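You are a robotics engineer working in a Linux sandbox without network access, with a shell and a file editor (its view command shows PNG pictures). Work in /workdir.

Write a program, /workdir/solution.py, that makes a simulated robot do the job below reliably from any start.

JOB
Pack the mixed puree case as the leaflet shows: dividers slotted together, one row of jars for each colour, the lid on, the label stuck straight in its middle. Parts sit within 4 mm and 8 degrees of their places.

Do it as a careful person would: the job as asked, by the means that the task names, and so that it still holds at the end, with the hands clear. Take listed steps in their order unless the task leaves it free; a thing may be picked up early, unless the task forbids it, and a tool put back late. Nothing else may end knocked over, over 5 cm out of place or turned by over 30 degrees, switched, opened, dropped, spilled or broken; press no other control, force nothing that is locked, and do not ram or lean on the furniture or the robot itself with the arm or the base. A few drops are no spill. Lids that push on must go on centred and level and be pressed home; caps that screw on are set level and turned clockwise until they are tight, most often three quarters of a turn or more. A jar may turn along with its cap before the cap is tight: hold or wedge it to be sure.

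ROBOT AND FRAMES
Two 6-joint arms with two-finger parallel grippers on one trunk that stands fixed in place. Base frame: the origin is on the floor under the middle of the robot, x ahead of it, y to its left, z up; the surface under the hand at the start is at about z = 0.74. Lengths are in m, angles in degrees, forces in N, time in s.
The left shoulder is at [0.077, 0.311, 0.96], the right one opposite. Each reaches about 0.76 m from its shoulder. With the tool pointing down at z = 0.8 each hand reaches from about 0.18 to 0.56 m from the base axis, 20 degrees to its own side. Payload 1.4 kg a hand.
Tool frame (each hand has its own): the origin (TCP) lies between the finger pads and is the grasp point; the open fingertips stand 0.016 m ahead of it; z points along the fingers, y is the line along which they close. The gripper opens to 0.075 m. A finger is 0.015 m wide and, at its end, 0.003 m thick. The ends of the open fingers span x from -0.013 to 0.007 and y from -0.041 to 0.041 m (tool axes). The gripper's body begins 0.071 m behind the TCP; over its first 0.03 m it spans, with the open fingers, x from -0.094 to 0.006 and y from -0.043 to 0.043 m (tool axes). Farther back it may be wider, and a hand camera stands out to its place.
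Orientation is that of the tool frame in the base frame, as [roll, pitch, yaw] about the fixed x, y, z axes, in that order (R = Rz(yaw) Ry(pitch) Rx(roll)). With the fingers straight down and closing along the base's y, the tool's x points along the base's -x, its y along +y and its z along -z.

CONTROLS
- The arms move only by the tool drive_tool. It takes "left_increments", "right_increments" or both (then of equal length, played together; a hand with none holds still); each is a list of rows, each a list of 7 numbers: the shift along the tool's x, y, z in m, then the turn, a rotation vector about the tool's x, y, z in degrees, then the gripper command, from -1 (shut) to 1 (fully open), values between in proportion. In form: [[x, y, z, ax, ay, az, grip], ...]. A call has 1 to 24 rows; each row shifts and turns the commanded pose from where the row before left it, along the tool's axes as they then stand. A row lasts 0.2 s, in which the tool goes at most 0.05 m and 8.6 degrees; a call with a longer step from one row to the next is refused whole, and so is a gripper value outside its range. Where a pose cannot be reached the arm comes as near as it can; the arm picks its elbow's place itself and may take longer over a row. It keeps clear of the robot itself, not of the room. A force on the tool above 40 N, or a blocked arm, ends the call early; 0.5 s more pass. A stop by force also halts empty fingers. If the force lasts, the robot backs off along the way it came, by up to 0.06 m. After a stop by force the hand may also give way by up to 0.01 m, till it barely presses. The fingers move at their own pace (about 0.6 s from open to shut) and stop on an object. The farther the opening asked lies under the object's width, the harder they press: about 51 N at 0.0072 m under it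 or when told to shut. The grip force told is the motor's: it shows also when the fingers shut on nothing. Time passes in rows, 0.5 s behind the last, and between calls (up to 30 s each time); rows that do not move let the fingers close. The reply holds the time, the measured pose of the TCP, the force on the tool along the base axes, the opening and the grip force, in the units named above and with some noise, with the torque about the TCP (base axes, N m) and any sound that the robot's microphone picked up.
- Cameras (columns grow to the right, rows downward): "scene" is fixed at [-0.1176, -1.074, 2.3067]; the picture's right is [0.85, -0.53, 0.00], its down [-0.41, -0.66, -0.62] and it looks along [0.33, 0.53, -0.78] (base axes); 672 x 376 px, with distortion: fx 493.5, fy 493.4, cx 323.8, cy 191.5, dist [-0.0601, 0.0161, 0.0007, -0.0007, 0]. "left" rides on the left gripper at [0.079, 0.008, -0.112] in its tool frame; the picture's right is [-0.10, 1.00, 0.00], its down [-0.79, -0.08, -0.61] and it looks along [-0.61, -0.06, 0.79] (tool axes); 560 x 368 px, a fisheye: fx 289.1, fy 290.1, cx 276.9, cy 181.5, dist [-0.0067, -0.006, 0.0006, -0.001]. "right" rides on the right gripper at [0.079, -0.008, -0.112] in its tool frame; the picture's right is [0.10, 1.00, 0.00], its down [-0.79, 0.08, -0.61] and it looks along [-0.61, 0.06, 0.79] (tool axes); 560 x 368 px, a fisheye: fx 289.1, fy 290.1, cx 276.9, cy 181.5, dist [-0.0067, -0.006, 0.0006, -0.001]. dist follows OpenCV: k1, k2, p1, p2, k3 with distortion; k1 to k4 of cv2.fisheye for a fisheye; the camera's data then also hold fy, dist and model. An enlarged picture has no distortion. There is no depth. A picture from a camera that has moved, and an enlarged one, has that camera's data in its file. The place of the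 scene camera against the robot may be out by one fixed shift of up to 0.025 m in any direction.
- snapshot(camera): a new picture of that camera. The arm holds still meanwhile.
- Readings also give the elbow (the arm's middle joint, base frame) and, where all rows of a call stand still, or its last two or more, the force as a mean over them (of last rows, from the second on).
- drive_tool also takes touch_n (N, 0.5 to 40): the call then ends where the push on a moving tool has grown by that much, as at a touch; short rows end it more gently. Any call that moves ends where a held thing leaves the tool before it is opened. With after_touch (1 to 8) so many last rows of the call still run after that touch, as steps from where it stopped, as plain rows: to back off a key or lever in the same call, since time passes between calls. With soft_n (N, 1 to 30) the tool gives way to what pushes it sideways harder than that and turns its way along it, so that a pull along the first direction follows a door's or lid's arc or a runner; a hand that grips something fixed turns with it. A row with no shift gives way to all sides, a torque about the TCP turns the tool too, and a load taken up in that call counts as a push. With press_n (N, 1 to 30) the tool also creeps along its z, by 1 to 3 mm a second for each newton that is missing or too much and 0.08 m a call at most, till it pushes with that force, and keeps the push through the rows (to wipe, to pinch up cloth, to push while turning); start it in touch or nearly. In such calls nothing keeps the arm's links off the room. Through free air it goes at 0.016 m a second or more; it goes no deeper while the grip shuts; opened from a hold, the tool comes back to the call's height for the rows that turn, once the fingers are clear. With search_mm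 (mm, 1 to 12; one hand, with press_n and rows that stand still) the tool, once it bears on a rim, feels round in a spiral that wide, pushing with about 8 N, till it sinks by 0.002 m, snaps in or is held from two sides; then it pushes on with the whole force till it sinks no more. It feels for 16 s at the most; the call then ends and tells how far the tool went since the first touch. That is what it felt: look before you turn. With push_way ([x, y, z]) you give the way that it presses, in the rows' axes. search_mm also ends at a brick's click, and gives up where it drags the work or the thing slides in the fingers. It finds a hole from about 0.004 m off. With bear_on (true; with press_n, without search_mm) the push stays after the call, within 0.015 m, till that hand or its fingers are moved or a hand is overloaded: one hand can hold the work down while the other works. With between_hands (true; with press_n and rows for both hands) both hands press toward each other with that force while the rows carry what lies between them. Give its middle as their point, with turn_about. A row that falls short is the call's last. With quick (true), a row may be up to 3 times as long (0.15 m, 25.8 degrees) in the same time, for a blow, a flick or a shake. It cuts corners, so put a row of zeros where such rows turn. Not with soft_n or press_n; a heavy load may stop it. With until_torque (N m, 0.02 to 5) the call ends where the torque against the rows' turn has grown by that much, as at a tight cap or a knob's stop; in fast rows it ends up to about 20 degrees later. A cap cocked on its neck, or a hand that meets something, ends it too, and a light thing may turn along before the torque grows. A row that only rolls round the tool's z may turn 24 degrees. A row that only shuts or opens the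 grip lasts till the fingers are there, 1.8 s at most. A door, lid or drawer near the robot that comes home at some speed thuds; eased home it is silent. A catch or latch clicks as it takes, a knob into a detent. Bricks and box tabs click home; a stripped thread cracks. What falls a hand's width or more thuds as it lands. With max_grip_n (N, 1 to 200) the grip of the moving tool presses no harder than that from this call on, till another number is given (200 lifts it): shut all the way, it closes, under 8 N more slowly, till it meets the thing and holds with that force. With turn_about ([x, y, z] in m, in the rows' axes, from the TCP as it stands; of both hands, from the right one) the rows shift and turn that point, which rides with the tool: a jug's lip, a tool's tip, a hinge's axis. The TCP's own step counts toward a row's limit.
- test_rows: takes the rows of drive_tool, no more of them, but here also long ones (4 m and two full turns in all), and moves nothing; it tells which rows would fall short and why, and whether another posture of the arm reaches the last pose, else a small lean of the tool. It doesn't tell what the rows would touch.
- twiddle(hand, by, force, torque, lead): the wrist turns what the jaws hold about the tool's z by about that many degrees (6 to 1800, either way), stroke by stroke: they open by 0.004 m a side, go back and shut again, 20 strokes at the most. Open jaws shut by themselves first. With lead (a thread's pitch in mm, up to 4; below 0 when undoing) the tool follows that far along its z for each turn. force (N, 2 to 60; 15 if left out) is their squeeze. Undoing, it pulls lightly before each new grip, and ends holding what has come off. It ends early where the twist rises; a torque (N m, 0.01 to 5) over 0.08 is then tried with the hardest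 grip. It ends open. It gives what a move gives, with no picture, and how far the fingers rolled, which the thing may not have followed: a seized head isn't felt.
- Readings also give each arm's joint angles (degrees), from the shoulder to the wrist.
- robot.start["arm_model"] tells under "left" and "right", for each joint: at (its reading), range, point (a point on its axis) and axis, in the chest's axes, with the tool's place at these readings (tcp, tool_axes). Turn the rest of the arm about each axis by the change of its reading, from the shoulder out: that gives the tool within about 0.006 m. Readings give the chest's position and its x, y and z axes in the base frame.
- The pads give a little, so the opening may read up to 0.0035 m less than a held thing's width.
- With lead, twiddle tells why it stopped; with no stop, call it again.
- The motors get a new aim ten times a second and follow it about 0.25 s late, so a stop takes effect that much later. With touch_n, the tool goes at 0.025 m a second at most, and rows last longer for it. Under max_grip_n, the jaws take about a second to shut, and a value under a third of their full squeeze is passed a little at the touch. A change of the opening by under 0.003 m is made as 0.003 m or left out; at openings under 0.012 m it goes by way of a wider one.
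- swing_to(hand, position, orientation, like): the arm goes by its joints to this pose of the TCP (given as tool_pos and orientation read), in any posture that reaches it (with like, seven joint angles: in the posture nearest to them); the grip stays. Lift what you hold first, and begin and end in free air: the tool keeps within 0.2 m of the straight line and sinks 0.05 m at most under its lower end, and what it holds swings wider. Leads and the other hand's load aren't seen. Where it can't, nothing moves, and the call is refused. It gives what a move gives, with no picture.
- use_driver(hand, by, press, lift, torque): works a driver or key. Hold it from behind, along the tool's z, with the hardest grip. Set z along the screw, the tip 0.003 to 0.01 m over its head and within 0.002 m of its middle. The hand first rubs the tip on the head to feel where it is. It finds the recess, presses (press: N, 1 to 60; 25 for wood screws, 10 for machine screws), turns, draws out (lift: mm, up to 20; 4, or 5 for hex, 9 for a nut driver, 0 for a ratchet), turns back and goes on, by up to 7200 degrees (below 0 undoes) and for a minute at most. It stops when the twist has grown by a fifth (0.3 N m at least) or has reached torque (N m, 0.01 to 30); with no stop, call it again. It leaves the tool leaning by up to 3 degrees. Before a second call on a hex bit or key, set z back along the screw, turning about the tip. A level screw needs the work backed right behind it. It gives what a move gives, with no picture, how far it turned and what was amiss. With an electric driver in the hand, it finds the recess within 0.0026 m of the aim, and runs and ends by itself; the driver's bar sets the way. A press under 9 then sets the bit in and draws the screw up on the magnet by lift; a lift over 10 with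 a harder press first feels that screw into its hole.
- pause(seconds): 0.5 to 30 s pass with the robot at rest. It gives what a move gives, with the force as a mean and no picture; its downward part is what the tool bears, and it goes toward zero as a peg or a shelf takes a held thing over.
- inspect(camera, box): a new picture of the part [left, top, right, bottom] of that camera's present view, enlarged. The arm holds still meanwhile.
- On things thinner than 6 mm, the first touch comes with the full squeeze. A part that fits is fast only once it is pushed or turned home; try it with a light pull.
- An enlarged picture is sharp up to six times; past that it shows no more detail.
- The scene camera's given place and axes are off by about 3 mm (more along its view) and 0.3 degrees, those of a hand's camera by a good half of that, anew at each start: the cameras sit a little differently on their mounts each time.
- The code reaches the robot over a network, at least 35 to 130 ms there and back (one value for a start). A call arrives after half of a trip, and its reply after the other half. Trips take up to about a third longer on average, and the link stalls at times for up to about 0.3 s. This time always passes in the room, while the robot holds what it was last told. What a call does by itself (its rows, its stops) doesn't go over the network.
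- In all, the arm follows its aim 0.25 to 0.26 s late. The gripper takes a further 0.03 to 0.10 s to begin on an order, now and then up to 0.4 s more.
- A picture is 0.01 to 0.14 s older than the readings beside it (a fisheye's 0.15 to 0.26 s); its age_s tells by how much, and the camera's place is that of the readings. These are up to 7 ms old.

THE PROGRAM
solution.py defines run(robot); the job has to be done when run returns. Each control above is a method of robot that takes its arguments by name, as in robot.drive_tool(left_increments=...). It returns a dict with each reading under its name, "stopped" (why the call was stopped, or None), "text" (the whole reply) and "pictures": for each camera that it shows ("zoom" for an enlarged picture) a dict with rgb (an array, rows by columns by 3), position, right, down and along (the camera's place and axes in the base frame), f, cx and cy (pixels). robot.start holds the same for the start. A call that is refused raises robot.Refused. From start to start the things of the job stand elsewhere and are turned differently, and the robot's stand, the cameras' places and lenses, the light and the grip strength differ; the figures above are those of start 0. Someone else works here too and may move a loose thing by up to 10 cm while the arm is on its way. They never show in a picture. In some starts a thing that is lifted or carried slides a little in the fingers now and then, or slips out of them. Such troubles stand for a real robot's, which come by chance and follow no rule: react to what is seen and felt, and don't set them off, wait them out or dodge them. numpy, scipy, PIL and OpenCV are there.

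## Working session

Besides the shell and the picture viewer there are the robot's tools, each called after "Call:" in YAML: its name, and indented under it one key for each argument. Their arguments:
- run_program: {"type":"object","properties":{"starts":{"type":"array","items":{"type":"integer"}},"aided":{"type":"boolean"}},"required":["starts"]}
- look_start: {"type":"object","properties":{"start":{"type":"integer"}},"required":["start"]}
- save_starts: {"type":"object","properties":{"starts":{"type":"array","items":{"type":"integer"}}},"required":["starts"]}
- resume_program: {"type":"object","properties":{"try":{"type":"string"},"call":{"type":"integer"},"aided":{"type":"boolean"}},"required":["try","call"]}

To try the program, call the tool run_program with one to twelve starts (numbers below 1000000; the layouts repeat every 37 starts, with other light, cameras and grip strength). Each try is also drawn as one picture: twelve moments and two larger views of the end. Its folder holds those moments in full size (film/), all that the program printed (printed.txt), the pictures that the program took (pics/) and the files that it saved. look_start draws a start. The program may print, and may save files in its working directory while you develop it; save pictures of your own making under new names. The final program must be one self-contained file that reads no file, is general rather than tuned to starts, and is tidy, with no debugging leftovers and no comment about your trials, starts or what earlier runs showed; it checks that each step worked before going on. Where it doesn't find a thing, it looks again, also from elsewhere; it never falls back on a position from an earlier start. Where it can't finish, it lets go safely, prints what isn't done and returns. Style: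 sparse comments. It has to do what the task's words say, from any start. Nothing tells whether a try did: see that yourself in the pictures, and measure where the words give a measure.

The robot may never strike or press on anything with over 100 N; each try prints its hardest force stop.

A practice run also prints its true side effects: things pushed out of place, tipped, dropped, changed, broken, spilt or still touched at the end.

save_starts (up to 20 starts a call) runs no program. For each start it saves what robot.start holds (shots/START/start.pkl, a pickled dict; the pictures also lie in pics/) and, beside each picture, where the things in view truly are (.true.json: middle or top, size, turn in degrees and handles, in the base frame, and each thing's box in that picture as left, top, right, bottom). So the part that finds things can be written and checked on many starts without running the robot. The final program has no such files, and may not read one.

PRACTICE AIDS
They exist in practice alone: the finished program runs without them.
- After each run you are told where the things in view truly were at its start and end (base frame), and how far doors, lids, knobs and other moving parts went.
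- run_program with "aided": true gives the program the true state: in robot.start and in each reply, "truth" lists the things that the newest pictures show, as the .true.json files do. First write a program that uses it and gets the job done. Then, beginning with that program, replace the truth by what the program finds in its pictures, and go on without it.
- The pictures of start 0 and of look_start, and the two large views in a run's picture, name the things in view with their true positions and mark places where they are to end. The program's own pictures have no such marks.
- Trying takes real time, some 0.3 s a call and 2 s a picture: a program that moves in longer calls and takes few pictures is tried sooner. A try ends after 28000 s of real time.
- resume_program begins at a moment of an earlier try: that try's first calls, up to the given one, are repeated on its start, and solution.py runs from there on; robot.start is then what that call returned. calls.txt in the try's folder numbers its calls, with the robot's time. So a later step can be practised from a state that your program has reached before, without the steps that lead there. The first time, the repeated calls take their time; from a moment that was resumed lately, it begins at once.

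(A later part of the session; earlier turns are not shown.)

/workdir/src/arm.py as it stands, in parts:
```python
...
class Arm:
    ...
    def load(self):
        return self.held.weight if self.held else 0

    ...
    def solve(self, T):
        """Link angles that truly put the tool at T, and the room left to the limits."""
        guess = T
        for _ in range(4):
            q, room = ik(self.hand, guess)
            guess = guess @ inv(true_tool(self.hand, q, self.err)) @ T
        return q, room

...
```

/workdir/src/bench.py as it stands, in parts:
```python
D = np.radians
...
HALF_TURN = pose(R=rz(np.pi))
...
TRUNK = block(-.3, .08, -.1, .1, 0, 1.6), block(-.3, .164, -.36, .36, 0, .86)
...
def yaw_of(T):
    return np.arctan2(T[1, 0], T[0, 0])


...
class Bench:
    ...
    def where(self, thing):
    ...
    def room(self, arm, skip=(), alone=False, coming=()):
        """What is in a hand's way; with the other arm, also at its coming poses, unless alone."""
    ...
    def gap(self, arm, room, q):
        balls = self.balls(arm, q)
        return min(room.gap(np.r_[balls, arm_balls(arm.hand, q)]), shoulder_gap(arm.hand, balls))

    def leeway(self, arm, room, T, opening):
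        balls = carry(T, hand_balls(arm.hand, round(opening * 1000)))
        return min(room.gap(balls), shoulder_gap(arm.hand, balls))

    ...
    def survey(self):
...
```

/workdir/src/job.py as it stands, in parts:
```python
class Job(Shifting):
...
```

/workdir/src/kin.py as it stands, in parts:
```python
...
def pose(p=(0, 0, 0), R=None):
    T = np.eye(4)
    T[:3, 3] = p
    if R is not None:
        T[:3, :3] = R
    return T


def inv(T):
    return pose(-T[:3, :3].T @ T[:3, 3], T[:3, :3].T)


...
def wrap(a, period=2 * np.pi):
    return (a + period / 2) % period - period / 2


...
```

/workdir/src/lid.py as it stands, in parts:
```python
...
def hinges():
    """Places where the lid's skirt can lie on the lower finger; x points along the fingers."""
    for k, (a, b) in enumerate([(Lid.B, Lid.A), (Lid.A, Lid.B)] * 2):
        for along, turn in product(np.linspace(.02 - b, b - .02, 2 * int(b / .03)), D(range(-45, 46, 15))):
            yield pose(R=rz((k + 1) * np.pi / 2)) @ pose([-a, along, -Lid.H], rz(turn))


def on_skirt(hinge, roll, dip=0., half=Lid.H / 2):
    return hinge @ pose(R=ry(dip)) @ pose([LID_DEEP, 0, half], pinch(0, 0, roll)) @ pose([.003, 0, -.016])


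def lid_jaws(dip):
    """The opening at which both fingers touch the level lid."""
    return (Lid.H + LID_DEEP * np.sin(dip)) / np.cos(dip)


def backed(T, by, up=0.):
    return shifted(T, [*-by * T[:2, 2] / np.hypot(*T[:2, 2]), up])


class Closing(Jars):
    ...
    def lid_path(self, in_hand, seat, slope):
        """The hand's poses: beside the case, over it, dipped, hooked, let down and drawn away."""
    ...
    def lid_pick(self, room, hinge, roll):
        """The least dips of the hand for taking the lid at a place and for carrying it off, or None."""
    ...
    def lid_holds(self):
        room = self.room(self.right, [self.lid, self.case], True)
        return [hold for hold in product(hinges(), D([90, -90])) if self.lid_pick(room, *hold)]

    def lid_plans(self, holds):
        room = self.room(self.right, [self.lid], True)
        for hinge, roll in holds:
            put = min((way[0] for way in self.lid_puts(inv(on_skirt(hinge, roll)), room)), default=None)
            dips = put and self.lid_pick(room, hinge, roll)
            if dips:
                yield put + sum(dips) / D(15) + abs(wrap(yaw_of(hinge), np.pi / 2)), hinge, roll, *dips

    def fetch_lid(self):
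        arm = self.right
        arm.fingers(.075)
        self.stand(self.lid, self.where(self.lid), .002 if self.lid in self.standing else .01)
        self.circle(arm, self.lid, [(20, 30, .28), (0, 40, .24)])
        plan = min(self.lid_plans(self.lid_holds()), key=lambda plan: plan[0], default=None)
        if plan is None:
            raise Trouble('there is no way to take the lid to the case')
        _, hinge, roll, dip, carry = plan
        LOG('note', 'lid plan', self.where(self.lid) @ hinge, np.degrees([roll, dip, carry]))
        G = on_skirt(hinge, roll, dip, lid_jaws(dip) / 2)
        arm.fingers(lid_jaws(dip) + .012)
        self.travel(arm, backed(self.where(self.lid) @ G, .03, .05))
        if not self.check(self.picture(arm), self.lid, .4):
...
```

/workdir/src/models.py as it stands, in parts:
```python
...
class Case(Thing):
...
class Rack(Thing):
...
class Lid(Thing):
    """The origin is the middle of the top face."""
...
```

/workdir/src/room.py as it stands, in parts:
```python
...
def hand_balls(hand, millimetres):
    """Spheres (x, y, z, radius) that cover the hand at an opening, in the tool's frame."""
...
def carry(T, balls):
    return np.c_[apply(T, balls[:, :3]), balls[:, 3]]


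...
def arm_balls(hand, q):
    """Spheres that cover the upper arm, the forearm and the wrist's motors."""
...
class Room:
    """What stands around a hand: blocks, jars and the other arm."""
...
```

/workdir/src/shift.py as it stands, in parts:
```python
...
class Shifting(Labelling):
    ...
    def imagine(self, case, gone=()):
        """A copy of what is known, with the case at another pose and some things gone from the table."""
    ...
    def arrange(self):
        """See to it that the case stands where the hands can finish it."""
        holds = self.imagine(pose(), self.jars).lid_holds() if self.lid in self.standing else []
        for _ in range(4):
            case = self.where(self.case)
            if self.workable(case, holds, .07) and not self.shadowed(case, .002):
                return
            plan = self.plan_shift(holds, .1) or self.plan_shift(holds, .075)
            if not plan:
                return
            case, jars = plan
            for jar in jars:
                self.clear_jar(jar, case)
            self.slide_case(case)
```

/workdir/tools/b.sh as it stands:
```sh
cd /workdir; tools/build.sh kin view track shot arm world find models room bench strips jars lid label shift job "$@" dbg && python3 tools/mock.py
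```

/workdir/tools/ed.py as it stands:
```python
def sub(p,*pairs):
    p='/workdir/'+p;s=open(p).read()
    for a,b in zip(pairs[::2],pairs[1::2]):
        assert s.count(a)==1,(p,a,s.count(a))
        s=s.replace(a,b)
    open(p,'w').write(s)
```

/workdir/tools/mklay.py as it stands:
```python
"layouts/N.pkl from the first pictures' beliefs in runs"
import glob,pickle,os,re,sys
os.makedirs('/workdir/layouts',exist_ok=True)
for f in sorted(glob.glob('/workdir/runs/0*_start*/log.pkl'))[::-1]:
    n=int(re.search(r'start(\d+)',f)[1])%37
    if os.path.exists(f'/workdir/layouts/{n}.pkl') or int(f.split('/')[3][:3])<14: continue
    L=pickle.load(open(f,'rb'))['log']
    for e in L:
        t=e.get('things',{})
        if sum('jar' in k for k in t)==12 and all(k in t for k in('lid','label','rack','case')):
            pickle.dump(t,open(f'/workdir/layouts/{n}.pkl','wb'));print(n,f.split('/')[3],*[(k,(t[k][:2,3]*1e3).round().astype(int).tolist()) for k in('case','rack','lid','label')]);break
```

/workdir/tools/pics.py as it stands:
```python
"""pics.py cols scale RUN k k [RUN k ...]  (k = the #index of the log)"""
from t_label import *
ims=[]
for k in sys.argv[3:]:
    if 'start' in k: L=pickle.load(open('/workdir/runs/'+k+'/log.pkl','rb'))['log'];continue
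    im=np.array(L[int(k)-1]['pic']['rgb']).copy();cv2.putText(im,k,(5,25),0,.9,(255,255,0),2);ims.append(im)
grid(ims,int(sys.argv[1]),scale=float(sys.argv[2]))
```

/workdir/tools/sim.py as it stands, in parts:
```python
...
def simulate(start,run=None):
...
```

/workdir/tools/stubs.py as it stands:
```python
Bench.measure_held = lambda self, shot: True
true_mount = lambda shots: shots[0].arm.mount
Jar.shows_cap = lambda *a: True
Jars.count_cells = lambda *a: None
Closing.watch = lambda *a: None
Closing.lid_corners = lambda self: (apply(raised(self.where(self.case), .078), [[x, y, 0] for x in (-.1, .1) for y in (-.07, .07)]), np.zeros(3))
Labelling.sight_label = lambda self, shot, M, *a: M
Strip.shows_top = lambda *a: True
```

```bash
cd /workdir/tools; python3 mklay.py; cat > t_w5.py <<'EOF'
from sim import *
import sim,collections
def run(robot,L):
    job=Job(robot);job.survey();arm=job.right
    C=job.where(job.case);t=job.imagine(C,job.jars)
    free=job.imagine(pose(),job.jars);room=free.room(arm,[free.lid,free.case],True)
    holds=free.lid_holds()
    tab=collections.Counter()
    for h in holds:
        tab[(round(np.degrees(free.lid_pick(room,*h)[0])),round(abs(np.degrees(wrap(yaw_of(h[0]),np.pi/2)))))]+=1
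    print(np.round(L['lid'][:2,3]*1e3),round(np.degrees(yaw_of(L['lid']))),'rack',np.round(L['rack'][:2,3]*1e3),' '.join('%d/%d:%d'%(*k,v) for k,v in sorted(tab.items()) if k[0]<=30))
    P=sorted(t.lid_plans(holds),key=lambda p:p[0])
    print('     plans',' '.join('%d/%d(%.1f)'%(round(np.degrees(p[3])),round(abs(np.degrees(wrap(yaw_of(p[1]),np.pi/2)))),p[0]) for p in P[:9]),end=' ')
for s in sys.argv[1:]: simulate(int(s),run)
EOF
export OMP_NUM_THREADS=1; (timeout 500 python3 t_w5.py 0 1 2 3 4 5 6 7 > /tmp/s1.txt & timeout 500 python3 t_w5.py 8 9 10 12 13 14 16 18 > /tmp/s2.txt; wait); cat /tmp/s1.txt /tmp/s2.txt | sed 's/ ok | calls.*//' | cut -c1-250
```

```text
8 048_start8 ('case', [385, -32]) ('rack', [348, -302]) ('lid', [560, -345]) ('label', [641, 351])
14 048_start14 ('case', [402, -55]) ('rack', [299, -312]) ('lid', [520, -360]) ('label', [585, 357])
13 048_start13 ('case', [581, -188]) ('rack', [451, -464]) ('lid', [640, -477]) ('label', [750, 177])
10 048_start10 ('case', [464, -208]) ('rack', [367, -507]) ('lid', [578, -495]) ('label', [616, 212])
[ 616. -416.] 80 rack [ 394. -313.] 12/30:3 12/45:7 18/15:1 18/30:1 18/45:5 24/0:3 24/15:6 24/30:4 24/45:4
     plans 12/45(4.6) 12/45(5.1) 36/30(6.1) 42/30(7.9) 0 [488. -68.] 91
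[ 557. -398.] 94 rack [ 312. -398.] 12/30:6 12/45:13 18/15:2 18/30:2 18/45:2 24/0:1 24/15:3 24/30:3 24/45:3 30/45:2
     plans 36/15(5.8) 42/30(6.5) 42/30(6.5) 42/30(6.6) 42/30(7.2) 36/45(7.7) 1 [505. -60.] 1
[ 642. -336.] 83 rack [ 406. -353.] 12/30:3 12/45:6 18/0:2 18/15:5 18/30:2 18/45:3 24/15:1 24/30:1 24/45:4 30/30:1
     plans 24/15(4.9) 24/15(6.0) 36/0(6.0) 30/30(6.7) 42/0(6.8) 42/0(7.0) 2 [470. -25.] 86
[ 614. -403.] 86 rack [ 393. -350.] 12/30:2 12/45:10 18/30:2 18/45:2 24/0:2 24/15:4 24/30:2 24/45:2 30/45:1
     plans 36/30(5.8) 3 [557. -71.] -2
[ 643. -354.] 104 rack [ 408. -322.] 12/15:4 12/30:7 12/45:3 18/0:1 18/15:1 18/30:1 18/45:7 24/0:3 24/15:4 24/30:4 24/45:4
     plans  4 [414. -53.] 96
[ 589. -413.] 90 rack [ 405. -316.] 12/15:2 12/30:3 12/45:3 18/30:4 18/45:5 24/0:3 24/15:6 24/30:4 24/45:3 30/30:1
     plans 36/30(6.7) 42/30(7.0) 5 [498. -74.] 91
[ 594. -389.] 95 rack [ 381. -342.] 12/15:1 12/30:6 12/45:5 18/15:2 18/45:6 24/0:3 24/15:6 24/30:4 24/45:2
     plans  6 [443. -78.] 96
[ 534. -334.] 87 rack [ 314. -341.] 12/30:1 12/45:13 18/15:1 18/30:4 18/45:2 24/15:1 24/30:5 24/45:3 30/15:1
     plans  7 [349. -61.] 3
[ 560. -345.] 83 rack [ 348. -302.] 12/45:13 18/15:1 18/30:3 18/45:2 24/0:1 24/15:2 24/30:4 24/45:2
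     plans 24/0(4.9) 24/15(4.9) 24/15(5.3) 36/15(6.3) 8 [385. -32.] 161
[ 554. -311.] 89 rack [ 358. -347.] 12/30:1 12/45:11 18/15:2 18/30:3 18/45:3 24/0:1 24/30:3 24/45:3
     plans 42/0(7.3) 9 [446. -75.] 180
[ 578. -495.] 86 rack [ 367. -507.] 12/15:1 12/30:5 12/45:14 18/15:1 18/30:3 18/45:4 24/15:3 24/30:1 30/0:2 30/15:1 30/45:1
     plans 30/45(6.3) 42/45(7.3) 10 [ 464. -208.] 93
[ 543. -473.] 91 rack [ 353. -390.] 12/15:4 12/30:4 12/45:3 18/15:1 18/30:4 18/45:5 24/0:4 24/15:5 24/30:4 24/45:3 30/0:1 30/15:1
     plans  12 [456. -92.] 85
[ 640. -477.] 90 rack [ 451. -464.] 12/30:4 12/45:11 18/15:1 18/30:1 18/45:2 24/15:2 24/30:2
     plans 24/30(6.9) 13 [ 581. -188.] 83
[ 520. -360.] 101 rack [ 299. -312.] 12/15:5 12/30:7 12/45:5 18/15:1 18/30:2 18/45:5 24/0:3 24/15:5 24/30:2 24/45:3 30/30:1 30/45:1
     plans  14 [402. -55.] 92
[ 628. -464.] 110 rack [ 399. -393.] 12/0:7 12/15:4 12/30:3 12/45:1 18/0:2 18/15:6 18/30:5 18/45:5 24/0:2 24/15:7 24/30:5 24/45:5 30/30:1
     plans 36/30(6.9) 24/45(7.1) 16 [ 499. -131.] 94
[ 614. -390.] 99 rack [ 404. -356.] 12/15:3 12/30:5 12/45:4 18/15:1 18/30:2 18/45:6 24/0:3 24/15:4 24/30:3 24/45:2
     plans 24/15(4.7) 24/15(4.7) 24/0(4.7) 24/0(4.7) 24/30(4.9) 36/45(7.8) 42/30(8.3) 18 [447. -50.] 176
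```

```bash
cd /workdir/tools; cat > t_w5.py <<'EOF'
from sim import *
import sim,collections
known={12:(.4530,-.5787,31.4,90),3:(.5142,-.5006,-3.6,90),5:(.4935,-.4255,-15.3,-90),4:(.5704,-.4483,-15.9,-90),2:(.5525,-.2777,-7,-90),1:(.4685,-.5102,-11.1,90),9:(.463,-.2025,-1.3,90)}
def run(robot,L):
    job=Job(robot);job.survey();arm=job.right
    C=job.where(job.case);t=job.imagine(C,job.jars);x,y,a,roll=known[S]
    W=job.where(job.lid)
    h=min(hinges(),key=lambda h:np.linalg.norm((W@h)[:2,3]-[x,y])+abs(wrap(yaw_of(W@h)-D(a)))*.2)
    print((W@h)[:2,3]*1e3,np.degrees(yaw_of(W@h)))
    room=t.room(arm,[t.lid],True);base=Room([(pose(),b) for b in TRUNK],[],[]);things=Room([(job.where(k),b) for k in (job.case,job.rack) for b in k.solids],[],[])
    print(' pick',t.lid_pick(room,h,D(roll)))
    for F in (pose(),HALF_TURN):
        seat = pose([0, 0, Case.H + Lid.WALL]) @ F
        for slope in D([9,13]):
            out=[]
            for T in t.lid_path(inv(on_skirt(h,D(roll))),seat,slope):
                q,sp=arm.solve(T);A=arm_balls('right',q)
                out.append('%d/%d/%d,%d,%d'%(sp*100,t.leeway(arm,room,T,.036)*1e3,base.gap(A,0)*1e3,things.gap(A,0)*1e3,((A[:,2]-A[:,3]).min()-.74)*1e3))
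            if sp>-.2: print('  ',*out)
for s in sys.argv[1:]: S=int(s);simulate(S,run)
EOF
export OMP_NUM_THREADS=1; timeout 500 python3 t_w5.py 12 3 5 4 2 1 9 | sed 's/ ok | calls.*//'; grep -H "note slide" ../runs/04[03]_start*/log.txt | cut -c9-170
```

```text
[ 452.4 -579.8] 31.35610119743227
 pick (np.float64(0.20943951023931956), np.float64(0.20943951023931956))
12 [456. -92.] 85
[ 514.5 -502.2] -3.6571561093649163
 pick (np.float64(0.4188790204786391), np.float64(0.20943951023931956))
3 [557. -71.] -2
[ 496.1 -426.8] -15.48115061604198
 pick None
   21/36/9,176,123 32/36/23,140,108 24/9/14,125,80 21/10/7,131,81 19/1/7,127,72 23/18/-18,159,82
   23/51/38,182,152 33/50/45,148,137 33/23/28,130,109 33/24/22,136,109 33/15/18,131,100 24/23/4,160,112
5 [498. -74.] 91
[ 571.3 -449.4] -15.990424993916761
 pick (np.float64(0.6283185307179586), np.float64(0.20943951023931956))
   3/0/21,128,137 5/6/22,107,136 5/-1/-4,90,108 4/-7/-3,95,106 4/-7/-12,90,97 5/-39/-25,99,29
   5/20/24,134,154 7/22/38,114,151 7/6/24,94,123 7/0/25,98,121 7/-2/16,92,112 7/-26/-20,92,59
4 [414. -53.] 96
[ 555.3 -280.1] -7.092659349189751
 pick (np.float64(0.6283185307179586), np.float64(0.20943951023931956))
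   25/24/0,198,152 34/36/20,163,130 34/11/0,147,102 32/12/-3,153,103 32/3/-8,149,94 25/-16/-14,182,105
   29/51/2,209,188 38/55/22,175,166 38/27/24,157,137 36/28/19,162,139 36/19/20,157,130 29/6/2,188,141
2 [470. -25.] 86
[ 471.3 -509.1] -11.11944764918588
 pick (np.float64(0.6283185307179586), np.float64(0.20943951023931956))
   9/62/72,186,165 20/43/82,152,141 20/16/78,138,112 19/17/76,145,114 19/8/75,141,105 14/25/77,172,118
   7/79/76,193,196 24/62/87,172,178 24/34/83,154,149 23/35/82,160,151 23/26/80,155,142 18/36/82,188,152
1 [505. -60.] 1
[ 463.6 -203.5] -1.460222199736569
 pick (np.float64(0.7330382858376184), np.float64(0.4188790204786391))
   10/48/103,55,81 10/46/104,68,92 10/18/101,41,64 12/18/100,31,57 12/9/98,22,48 12/11/93,8,34
   21/52/109,91,117 15/65/109,108,131 15/37/106,80,103 16/37/105,71,96 16/28/104,63,87 22/32/100,44,70
9 [446. -75.] 180
040_start12/log.txt:#19 note slide right (0.4558 -0.0924 0.7400|[ 0.   0.  85.4]) (0.4560 -0.0920 0.7400|[  0.    0.  109.4]) (0.0789 0.0860 0.0736|[180.  40. 180
040_start3/log.txt:#29 note slide right (0.5572 -0.0710 0.7400|[ 0.   0.  -2.4]) (0.5135 -0.0708 0.7400|[  0.    0.  -18.4]) (-0.1165 -0.0111 0.0736|[180.  40. -9
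040_start4/log.txt:#19 note slide left (0.4153 -0.0520 0.7400|[ 0.   0.  96.4]) (0.4582 -0.0527 0.7400|[  0.    0.  104.3]) (0.0111 0.0860 0.0736|[180.  40.  -0.]
043_start12/log.txt:#19/45 note slide right (0.4566 -0.0919 0.7400|[ 0.   0.  85.3]) (0.4557 -0.0921 0.7400|[  0.    0.  109.4]) (0.0789 0.0860 0.0736|[180.  40. 
043_start4/log.txt:#19/45 note slide left (0.4148 -0.0526 0.7400|[ 0.   0.  96.2]) (0.4582 -0.0525 0.7400|[  0.    0.  104.3]) (0.0111 0.0860 0.0736|[180.  40.  -
043_start4/log.txt:#87/483 note slide left (0.4580 -0.0548 0.7400|[  0.    0.  104.2]) (0.4881 -0.0251 0.7400|[  0.   0. 104.]) (-0.0459 0.0860 0.0736|[180.  40. 
043_start6/log.txt:#19/45 note slide right (0.4434 -0.0783 0.7400|[ 0.   0.  95.8]) (0.4733 -0.0477 0.7400|[  0.    0.  103.9]) (-0.0654 0.0860 0.0757|[180.  28. 
043_start7/log.txt:#112/881 note slide right (0.3430 -0.0806 0.7400|[0.  0.  6.4]) (0.3274 -0.0505 0.7400|[0.  0.  6.5]) (0.0486 -0.0860 0.0757|[180.  28. 180.])
```

```bash
cd /workdir/tools; cat > t_w5.py <<'EOF'
from sim import *
import sim,collections
known={12:(.4530,-.5787,31.4,90,12),3:(.5142,-.5006,-3.6,90,12),5:(.4935,-.4255,-15.3,-90,24),4:(.5704,-.4483,-15.9,-90,18),2:(.5525,-.2777,-7,-90,18),1:(.4685,-.5102,-11.1,90,18),13:(.5474,-.3703,-15.3,-90,18),8:(.4565,-.4384,8.5,90,18)}
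def run(robot,L):
    job=Job(robot);job.survey();arm=job.right
    C=job.where(job.case);t=job.imagine(C,job.jars);x,y,a,roll,dip=known[S];dip=D(dip)
    W=job.where(job.lid)
    h=min(hinges(),key=lambda h:np.linalg.norm((W@h)[:2,3]-[x,y])+abs(wrap(yaw_of(W@h)-D(a)))*.2)
    T,opening=W @ on_skirt(h, D(roll), dip, lid_jaws(dip) / 2), lid_jaws(dip) + .012
    R={'trunk':Room([(pose(),b) for b in TRUNK],[],[]),'case':Room([(C,b) for b in Case.solids],[],[]),'rack':Room([(job.where(job.rack),b) for b in Rack.solids],[],[]),'strips':Room([(job.where(s),b) for s in job.strips for b in s.solids],[],[])}
    for P in (T, backed(T, .03, .004)):
        q,sp=arm.solve(P);A=arm_balls('right',q);H=carry(P,hand_balls('right',round(opening*1e3)))
        print('  room %d'%(sp*100),*['%s %d/%d'%(k,r.gap(H,0)*1e3,r.gap(A,0)*1e3) for k,r in R.items()],'table %d/%d'%tuple(((B[:,2]-B[:,3]).min()-.74)*1e3 for B in (H,A)))
for s in sys.argv[1:]: S=int(s);simulate(S,run)
EOF
export OMP_NUM_THREADS=1; timeout 500 python3 t_w5.py 12 3 5 4 2 1 13 8 | sed 's/ ok | calls.*//'
```

```text
  room 18 trunk 225/78 case 340/298 rack 88/210 strips 38/154 table 10/53
  room 17 trunk 225/75 case 360/301 rack 103/228 strips 54/181 table 14/48
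12 [456. -92.] 85
  room 17 trunk 217/87 case 230/317 rack 13/58 strips -18/1 table 10/38
  room 10 trunk 190/89 case 233/324 rack 17/64 strips -14/19 table 14/42
3 [557. -71.] -2
  room 25 trunk 165/92 case 118/138 rack 2/63 strips -8/40 table 13/84
  room 15 trunk 136/62 case 110/139 rack 4/79 strips -9/58 table 17/88
5 [498. -74.] 91
  room 32 trunk 233/91 case 156/134 rack 12/34 strips -11/4 table 14/60
  room 22 trunk 204/93 case 145/125 rack 3/38 strips -9/8 table 18/64
4 [414. -53.] 96
  room 25 trunk 205/92 case 32/58 rack 13/47 strips 2/12 table 14/61
  room 16 trunk 176/94 case 30/58 rack 14/58 strips -2/34 table 18/65
2 [470. -25.] 86
  room 20 trunk 179/94 case 224/303 rack 21/38 strips -4/7 table 14/63
  room 13 trunk 156/81 case 222/307 rack 14/42 strips -3/15 table 18/68
1 [505. -60.] 1
  room 22 trunk 208/93 case -10/42 rack 11/96 strips 8/43 table 14/61
  room 13 trunk 179/94 case -3/67 rack 13/112 strips 8/66 table 18/65
13 [ 581. -188.] 83
  room 26 trunk 143/91 case 223/305 rack 27/93 strips -6/33 table 14/69
  room 24 trunk 114/75 case 237/310 rack 33/101 strips 0/46 table 18/75
8 [385. -32.] 161
```

```bash
cd /workdir/tools; cat > e1.py <<'EOF'
from ed import sub
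sub('src/lid.py', "room = self.room(self.right, [self.lid, self.case], True)", "room = self.room(self.right, [self.lid, self.case, *self.strips, *self.jars], True)")
sub('src/shift.py', "self.imagine(pose(), self.jars).lid_holds()", "self.lid_holds()")
EOF
python3 e1.py; ./b.sh x3; cat > t_w5.py <<'EOF'
from sim import *
import sim,collections
def run(robot,L):
    job=Job(robot);job.survey();arm=job.right
    C=job.where(job.case);t=job.imagine(C,job.jars);t.packed={s:t.seat(s) for s in t.strips}
    room=job.room(arm,[job.lid,job.case,*job.strips,*job.jars],True)
    holds=job.lid_holds()
    tab=collections.Counter()
    for h in holds:
        tab[(round(np.degrees(job.lid_pick(room,*h)[0])),round(abs(np.degrees(wrap(yaw_of(h[0]),np.pi/2)))))]+=1
    print(np.round(L['lid'][:2,3]*1e3),round(np.degrees(yaw_of(L['lid']))),'rack',np.round(L['rack'][:2,3]*1e3),' '.join('%d/%d:%d'%(*k,v) for k,v in sorted(tab.items()) if k[0]<=30))
    P=sorted(t.lid_plans(holds),key=lambda p:p[0])
    print('     plans',' '.join('%d/%d(%.1f)'%(round(np.degrees(p[3])),round(abs(np.degrees(wrap(yaw_of(p[1]),np.pi/2)))),p[0]) for p in P[:9]),end=' ')
for s in sys.argv[1:]: simulate(int(s),run)
EOF
export OMP_NUM_THREADS=1; (timeout 500 python3 t_w5.py 0 1 2 3 4 5 6 7 > /tmp/s1.txt & timeout 500 python3 t_w5.py 8 9 10 12 13 14 16 18 > /tmp/s2.txt; wait); cat /tmp/s1.txt /tmp/s2.txt | sed 's/ ok | calls.*//' | cut -c1-250
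```

```text
ok
[ 616. -416.] 80 rack [ 394. -313.] 12/15:3 12/30:9 12/45:15 18/0:3 18/15:6 18/30:3 18/45:4 24/0:5 24/15:6 24/30:4 24/45:3 30/0:8 30/15:17 30/30:13 30/45:4
     plans 12/45(4.6) 18/30(4.9) 12/45(5.1) 30/15(5.1) 30/15(5.2) 30/15(5.5) 30/0(5.5) 24/15(5.6) 30/30(5.8) 0 [488. -68.] 91
[ 557. -398.] 94 rack [ 312. -398.] 12/0:2 12/15:3 12/30:10 12/45:18 18/15:3 18/30:1 18/45:6 24/0:2 24/15:2 24/30:4 24/45:4 30/0:4 30/15:9 30/30:9 30/45:1
     plans 18/15(4.6) 24/30(5.3) 24/30(5.3) 24/30(5.3) 24/45(5.6) 30/15(5.6) 30/15(5.6) 30/30(5.8) 30/15(6.0) 1 [505. -60.] 1
[ 642. -336.] 83 rack [ 406. -353.] 12/0:1 12/15:5 12/30:8 12/45:13 18/0:3 18/15:3 18/30:3 18/45:2 24/0:2 24/15:7 24/30:1 24/45:2 30/0:9 30/15:17 30/30:16 30/45:7
     plans 12/15(4.4) 18/0(4.8) 24/15(4.9) 18/15(5.6) 18/30(5.9) 36/0(6.0) 24/15(6.0) 30/15(6.0) 30/15(6.1) 2 [470. -25.] 86
[ 614. -403.] 86 rack [ 393. -350.] 12/0:1 12/15:4 12/30:9 12/45:15 18/0:2 18/15:3 18/30:1 18/45:2 24/0:3 24/15:4 24/30:2 24/45:1 30/0:3 30/15:8 30/30:12 30/45:9
     plans 18/30(4.6) 18/45(4.7) 18/15(4.8) 24/30(4.9) 24/30(4.9) 24/45(5.2) 30/30(5.4) 30/15(5.5) 30/0(5.5) 3 [557. -71.] -2
[ 643. -354.] 104 rack [ 408. -322.] 12/0:5 12/15:12 12/30:11 12/45:14 18/15:2 18/30:3 18/45:4 24/0:3 24/15:3 24/30:2 24/45:3 30/0:4 30/15:7 30/30:7 30/45:6
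     plans  4 [414. -53.] 96
[ 589. -413.] 90 rack [ 405. -316.] 12/0:2 12/15:6 12/30:10 12/45:10 18/0:3 18/15:4 18/30:1 18/45:4 24/0:4 24/15:8 24/30:5 24/45:3 30/30:2 30/45:2
     plans 18/30(5.1) 24/30(5.8) 24/15(5.9) 24/15(6.1) 24/0(6.7) 24/30(6.7) 42/0(6.8) 30/30(7.6) 5 [498. -74.] 91
[ 594. -389.] 95 rack [ 381. -342.] 12/0:2 12/15:6 12/30:10 12/45:13 18/0:3 18/15:4 18/30:2 18/45:3 24/0:2 24/15:4 24/30:2 24/45:2 30/0:1 30/30:2 30/45:3
     plans  6 [443. -78.] 96
[ 534. -334.] 87 rack [ 314. -341.] 12/30:5 12/45:19 18/15:3 18/30:2 24/15:1 24/30:3 30/0:1 30/15:1 30/30:4 30/45:7
     plans 42/15(7.4) 36/0(7.6) 7 [349. -61.] 3
[ 560. -345.] 83 rack [ 348. -302.] 12/15:1 12/30:5 12/45:19 18/15:3 18/30:2 24/0:2 24/15:1 24/30:2 24/45:1 30/15:1 30/30:1 30/45:1
     plans 18/15(4.5) 24/0(4.9) 18/15(4.9) 24/15(5.3) 36/0(5.6) 36/15(6.3) 42/0(6.4) 42/15(6.8) 42/15(6.9) 8 [385. -32.] 161
[ 554. -311.] 89 rack [ 358. -347.] 12/30:4 12/45:17 18/15:3 18/30:2 24/0:1 24/15:1 24/30:3 24/45:1 30/0:1 30/30:1 30/45:1
     plans 42/0(6.7) 42/15(6.9) 42/15(7.3) 42/0(7.3) 42/0(7.6) 9 [446. -75.] 180
[ 578. -495.] 86 rack [ 367. -507.] 12/0:1 12/15:2 12/30:7 12/45:16 18/15:1 18/30:4 18/45:2 24/0:2 24/15:5 24/30:1 24/45:2 30/0:3 30/15:7 30/30:4 30/45:2
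     plans 30/45(6.3) 42/30(7.2) 42/45(7.3) 10 [ 464. -208.] 93
[ 543. -473.] 91 rack [ 353. -390.] 12/0:4 12/15:10 12/30:11 12/45:10 18/0:3 18/15:3 18/30:1 18/45:4 24/0:2 24/15:2 24/30:5 24/45:3 30/0:1 30/15:1 30/30:1 30/45:1
     plans 30/15(7.0) 24/30(7.2) 24/30(7.2) 24/30(7.3) 36/15(7.4) 12 [456. -92.] 85
[ 640. -477.] 90 rack [ 451. -464.] 12/0:2 12/15:3 12/30:9 12/45:14 18/15:1 18/30:1 24/0:2 24/15:4 24/30:2 30/0:1 30/15:1 30/45:2
     plans 24/15(5.4) 24/30(5.7) 36/0(5.8) 12/30(6.1) 36/15(6.6) 36/15(7.3) 30/45(7.5) 30/45(7.5) 13 [ 581. -188.] 83
[ 520. -360.] 101 rack [ 299. -312.] 12/0:2 12/15:8 12/30:11 12/45:13 18/0:1 18/15:1 18/45:1 24/15:3 24/45:2 30/0:1 30/30:2 30/45:3
     plans  14 [402. -55.] 92
[ 628. -464.] 110 rack [ 399. -393.] 12/0:13 12/15:17 12/30:15 12/45:10 18/15:1 18/30:3 18/45:4 24/15:3 24/30:4 24/45:2 30/15:1 30/45:4
     plans 24/15(5.1) 24/30(5.4) 30/15(5.4) 24/30(5.5) 18/30(5.7) 30/45(6.2) 36/30(6.3) 12/45(6.3) 16 [ 499. -131.] 94
[ 614. -390.] 99 rack [ 404. -356.] 12/0:4 12/15:9 12/30:9 12/45:12 18/15:2 18/30:3 18/45:3 24/0:2 24/15:2 24/30:1 24/45:2 30/0:1 30/15:1 30/30:2 30/45:2
     plans 12/15(3.9) 12/0(3.9) 12/0(3.9) 18/15(4.3) 18/15(4.3) 18/30(4.5) 18/30(4.7) 36/0(5.8) 18/30(6.3) 18 [447. -50.] 176
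```

```bash
cd /workdir/tools; cat > t_moved.py <<'EOF'
import pickle,glob,numpy as np,re,sys
for f in sorted(glob.glob('/workdir/runs/0[234]*_start*/log.pkl')):
    if int(f.split('/')[3][:3])<int(sys.argv[1]): continue
    try: L=pickle.load(open(f,'rb'))['log']
    except Exception: continue
    if len(L)<60: continue
    txt=open(f.replace('log.pkl','log.txt')).read()
    last={};out=[]
    for k,e in enumerate(L):
        for t in e.get('truth') or []:
            if t['name'] in('puree case','case lid','case label','strip holder','lid rest'):
                p=np.array(t['centre'][:2])
                if t['name'] in last and np.linalg.norm(p-last[t['name']][0])>.02 and not e['held']:
                    out.append('%s #%d-%d %dmm'%(t['name'],last[t['name']][1]+1,k+1,np.linalg.norm(p-last[t['name']][0])*1e3))
                last[t['name']]=p,k
    print(f.split('/')[3],len(L),out,re.findall(r'#(\d+)\S* note (slide|lid plan|label plan)',txt),re.findall(r'#(\d+)\S* note \w* ?(the [\w ]+ is not where)',txt))
EOF
timeout 550 python3 t_moved.py 29 | cut -c1-420
```

```text
029_start0 142 [] [] [('38', 'the rack is not where')]
029_start1 108 ['puree case #9-10 94mm'] [] []
029_start16 144 [] [] [('92', 'the green jar 4 is not where'), ('105', 'the green jar 4 is not where'), ('118', 'the green jar 4 is not where'), ('131', 'the green jar 4 is not where'), ('144', 'the green jar 4 is not where')]
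031_start0 91 [] [] [('77', 'the case is not where'), ('84', 'the case is not where'), ('86', 'the case is not where'), ('88', 'the case is not where')]
032_start0 188 [] [] []
032_start16 201 [] [] [('65', 'the purple jar 3 is not where')]
032_start2 171 [] [] [('44', 'the rack is not where'), ('58', 'the rack is not where')]
032_start5 123 [] [] [('75', 'the green jar 4 is not where')]
033_start12 131 [] [('124', 'lid plan')] []
033_start18 124 [] [('110', 'lid plan')] []
033_start9 110 [] [] []
040_start12 134 [] [('19', 'slide'), ('114', 'lid plan'), ('130', 'label plan')] []
040_start3 152 ['puree case #30-31 125mm'] [('29', 'slide'), ('124', 'lid plan'), ('140', 'label plan')] []
040_start4 150 ['puree case #20-21 45mm'] [('19', 'slide')] []
040_start9 156 [] [('110', 'lid plan'), ('127', 'lid plan'), ('143', 'label plan')] [('111', 'the lid is not where')]
043_start0 139 [] [('110', 'lid plan'), ('126', 'label plan')] []
043_start1 175 ['puree case #10-11 78mm'] [('111', 'lid plan'), ('127', 'label plan')] []
043_start12 144 [] [('19', 'slide'), ('115', 'lid plan'), ('131', 'label plan')] []
043_start2 165 [] [('131', 'lid plan'), ('147', 'label plan'), ('152', 'label plan')] [('148', 'the label is not where')]
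043_start4 174 ['puree case #20-21 45mm', 'puree case #88-89 43mm'] [('19', 'slide'), ('87', 'slide'), ('143', 'lid plan'), ('161', 'label plan')] []
043_start5 155 [] [('127', 'lid plan'), ('143', 'label plan')] []
043_start6 199 ['puree case #20-21 43mm'] [('19', 'slide')] [('124', 'the orange jar 4 is not where'), ('139', 'the orange jar 4 is not where'), ('154', 'the orange jar 4 is not where'), ('169', 'the orange jar 4 is not where'), ('184', 'the orange jar 4 is not where'), ('199', 'the orange jar 4 is not where')]
043_start7 145 [] [('112', 'slide')] []
048_start10 168 [] [('132', 'lid plan'), ('149', 'lid plan')] [('56', 'the purple jar 4 is not where')]
048_start13 148 ['puree case #20-21 67mm'] [('19', 'slide'), ('145', 'lid plan')] [('75', 'the purple jar 3 is not where')]
048_start14 191 [] [('19', 'slide')] []
048_start8 139 [] [('117', 'lid plan'), ('127', 'label plan')] []
```

```bash
cd /workdir; sed -n '/^#6[0-9]\//p;/^#8[23]\//p' runs/048_start14/log.txt | grep -vE " (text \[\]|sink|cap|top) " | cut -c1-190 | awk 'NR<=22 || /^#8/' | head -70; grep direct runs/048_start14/log.txt
```

```text
#60/388 check right purple jar 1 n74/80 odd1.0 d[-2.3 -1.5  0.2] [ 0. -0.  0.]
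#61/390 check right purple jar 1 n61/66 odd0.7 d[-1.2 -1.3  0.2] [ 0.  -0.  -0.1]
#62/392 check right purple jar 1 n38/55 odd0.3 d[-0.4  0.6 -0. ] [-0.  -0.  -0.3]
#62/394 width 0.0447
#63/397 text ['stopped in row 9 (right hand): the held thing left the tool; the commanded pose is now the measured one']
#63/397 note lost purple jar 1 stopped in row 9 (right hand): the held thing left the tool; the commanded pose is now the measured one
#63/397 stopped right the purple jar 1 slipped out
#63/397 note trouble the purple jar 1 slipped out
#63/397 state 12
#64/402 check right case n101/105 odd0.2 d[-0.  -0.2 -0.1] [0.  0.  0.2]
#65/404 check right case n87/93 odd0.8 d[-0.4  0.5 -0.3] [ 0.   0.1 -0. ]
#82/447 slide [0. 0. 0.] 0.748 0.7483
#82/447 check left case n34/48 odd0.6 d[ 0.3  1.6 -0.3] [ 0.  -0.   0.2]
#83/476 check left case n78/78 odd0.9 d[-1.9 -1.1 -0.6] [ 0.  -0.  -0.4]
#83/476 state 11
#83/476 note trouble a purple jar is not to be seen
#83/476 state 11
#47/295 direct purple jar 2 left 24 (0.332 0.112 0) (0.999 -0.682 0) [ 28.5 -57. ]
#53/340 direct purple jar 3 left 32 (0.612 0.415 0) (1.33 -0.767 0) [-28.5 -57. ]
#59/384 direct purple jar 1 right 40 (0.971 0.849 0) (1.68 0.655 0) [ 85.5 -57. ]
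#77/433 direct purple jar 3 left 40 (1.84 1.59 0) (1.83 -0.842 0) [-85.5 -57. ]
```

View /workdir/runs/048_start14/film.png

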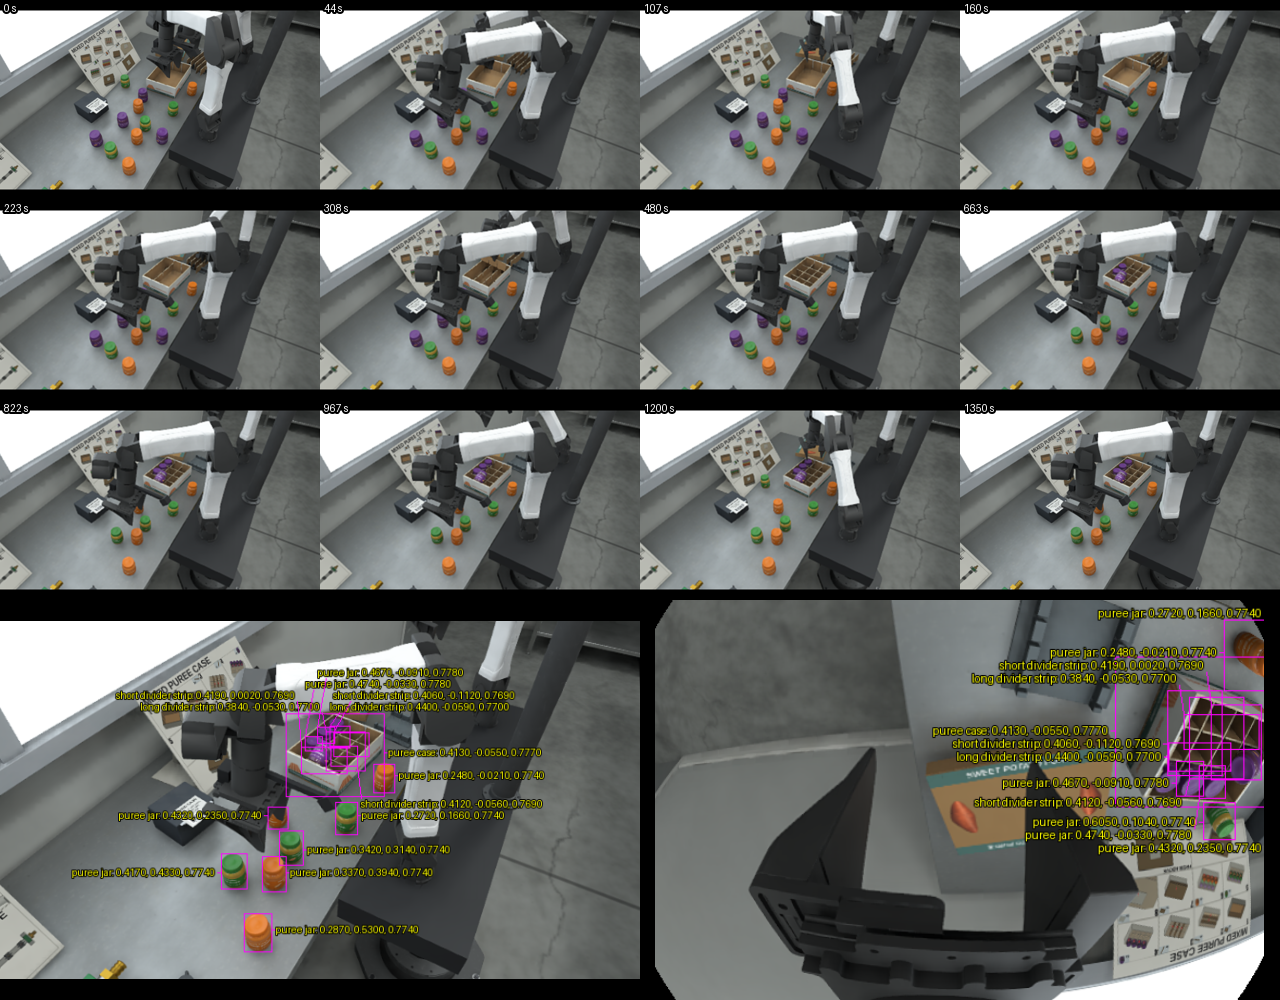

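```bash
cd /workdir/tools; sed -n '394,399p' ../runs/048_start14/calls.txt; python3 pics.py 3 .8 048_start14 63 64 65 66 71 76; python3 - <<'EOF'
import pickle,numpy as np
D=pickle.load(open('/workdir/runs/048_start14/log.pkl','rb'));L=D['log']
print(L[61]['things']['purple jar 1'][:3,3],L[62]['held'])
for k in (62,63,64,65,70,75):
    print(k+1,[(np.round(np.array(t['centre'])*1e3).astype(int).tolist()) for t in L[k]['truth'] if 'jar' in t['name']])
EOF
```

```text
394 615.3 s drive_tool
395 615.4 s snapshot
396 618.2 s drive_tool
397 621.2 s drive_tool
398 622.0 s swing_to
399 626.5 s drive_tool
[0.4537319  0.14833575 0.74000022] {}
63 [[432, 235, 774], [337, 394, 774], [287, 530, 774], [248, -21, 774], [417, 433, 774], [605, 104, 774], [342, 314, 774], [272, 166, 774], [474, -30, 778], [467, -89, 778]]
64 [[432, 235, 774], [337, 394, 774], [287, 530, 774], [248, -21, 774], [417, 433, 774], [605, 104, 774], [342, 314, 774], [272, 166, 774], [474, -30, 778], [467, -89, 778]]
65 [[432, 235, 774], [337, 394, 774], [287, 530, 774], [248, -21, 774], [417, 433, 774], [605, 104, 774], [342, 314, 774], [272, 166, 774], [474, -30, 778], [467, -89, 778]]
66 [[432, 235, 774], [337, 394, 774], [287, 530, 774], [248, -21, 774], [417, 433, 774], [605, 104, 774], [342, 314, 774], [272, 166, 774], [474, -30, 778], [467, -89, 778]]
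71 [[432, 235, 774], [337, 394, 774], [287, 530, 774], [248, -21, 774], [417, 433, 774], [605, 104, 774], [342, 314, 774], [272, 166, 774], [474, -30, 778], [467, -89, 778]]
76 [[432, 235, 774], [337, 394, 774], [287, 530, 774], [248, -21, 774], [417, 433, 774], [605, 104, 774], [342, 314, 774], [272, 166, 774], [474, -30, 778], [467, -89, 778]]
```

View /tmp/m.png

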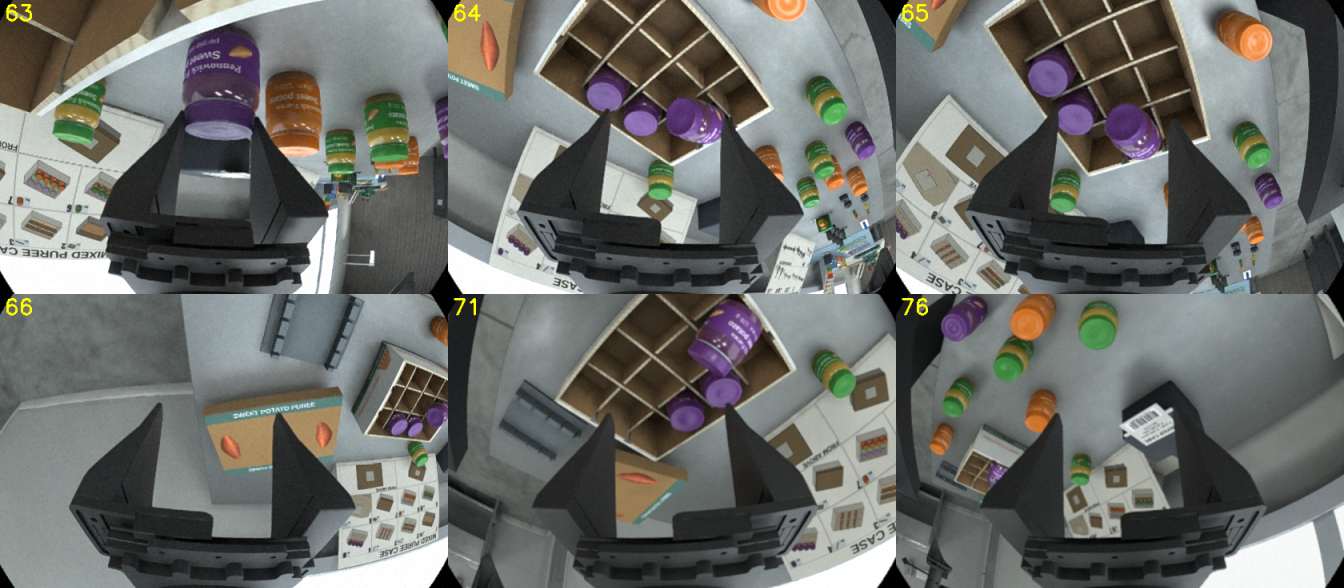

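```bash
cd /workdir; grep -H -E "left the tool|slipped" runs/0[2-4]*_start*/log.txt | grep -E " stopped " | cut -c6-150; ls -d runs/0[2-4]*_start* | wc -l; for d in runs/0[234]*_start*; do n=$(grep -c " width " $d/log.txt 2>/dev/null); [ "${n:-0}" -gt 5 ] && echo -n "${d#runs/}:$n "; done
```

```text
029_start16/log.txt:#79 note lost green jar 1 stopped in row 2 (left hand): the held thing left the tool; the commanded pose is now the measured 
029_start16/log.txt:#79 stopped left the green jar 1 slipped out
031_start0/log.txt:#51 note lost purple jar 2 stopped in row 8 (right hand): the held thing left the tool; the commanded pose is now the measured
031_start0/log.txt:#51 stopped right the purple jar 2 slipped out
043_start2/log.txt:#64/466 note lost purple jar 2 stopped in row 10 (right hand): the held thing left the tool; the commanded pose is now the mea
043_start2/log.txt:#64/466 stopped right the purple jar 2 slipped out
043_start7/log.txt:#80/576 note lost green jar 3 stopped in row 5 (left hand): the held thing left the tool; the commanded pose is now the measur
043_start7/log.txt:#80/576 stopped left the green jar 3 slipped out
048_start10/log.txt:#133/861 stopped right stopped in row 1 (right hand): the held thing left the tool; the commanded pose is now the measured on
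048_start10/log.txt:#133/861 note trouble stopped in row 1 (right hand): the held thing left the tool; the commanded pose is now the measured one
048_start10/log.txt:#133/862 stopped right stopped in row 6 (right hand): the held thing left the tool; the commanded pose is now the measured on
048_start10/log.txt:#133/862 note trouble stopped in row 6 (right hand): the held thing left the tool; the commanded pose is now the measured one
048_start10/log.txt:#168/1006 note lost lid stopped in row 22 (right hand): the held thing left the tool; the commanded pose is now the measured 
048_start10/log.txt:#168/1006 stopped right the lid slipped out
048_start14/log.txt:#63/397 note lost purple jar 1 stopped in row 9 (right hand): the held thing left the tool; the commanded pose is now the mea
048_start14/log.txt:#63/397 stopped right the purple jar 1 slipped out
54
029_start16:7 032_start0:13 032_start16:12 032_start2:12 032_start5:12 033_start12:15 033_start18:15 033_start9:12 040_start12:15 040_start3:17 040_start9:15 043_start0:15 043_start1:15 043_start12:15 043_start2:16 043_start4:17 043_start5:15 043_start6:11 043_start7:8 048_start10:12 048_start13:13 048_start8:12 
```

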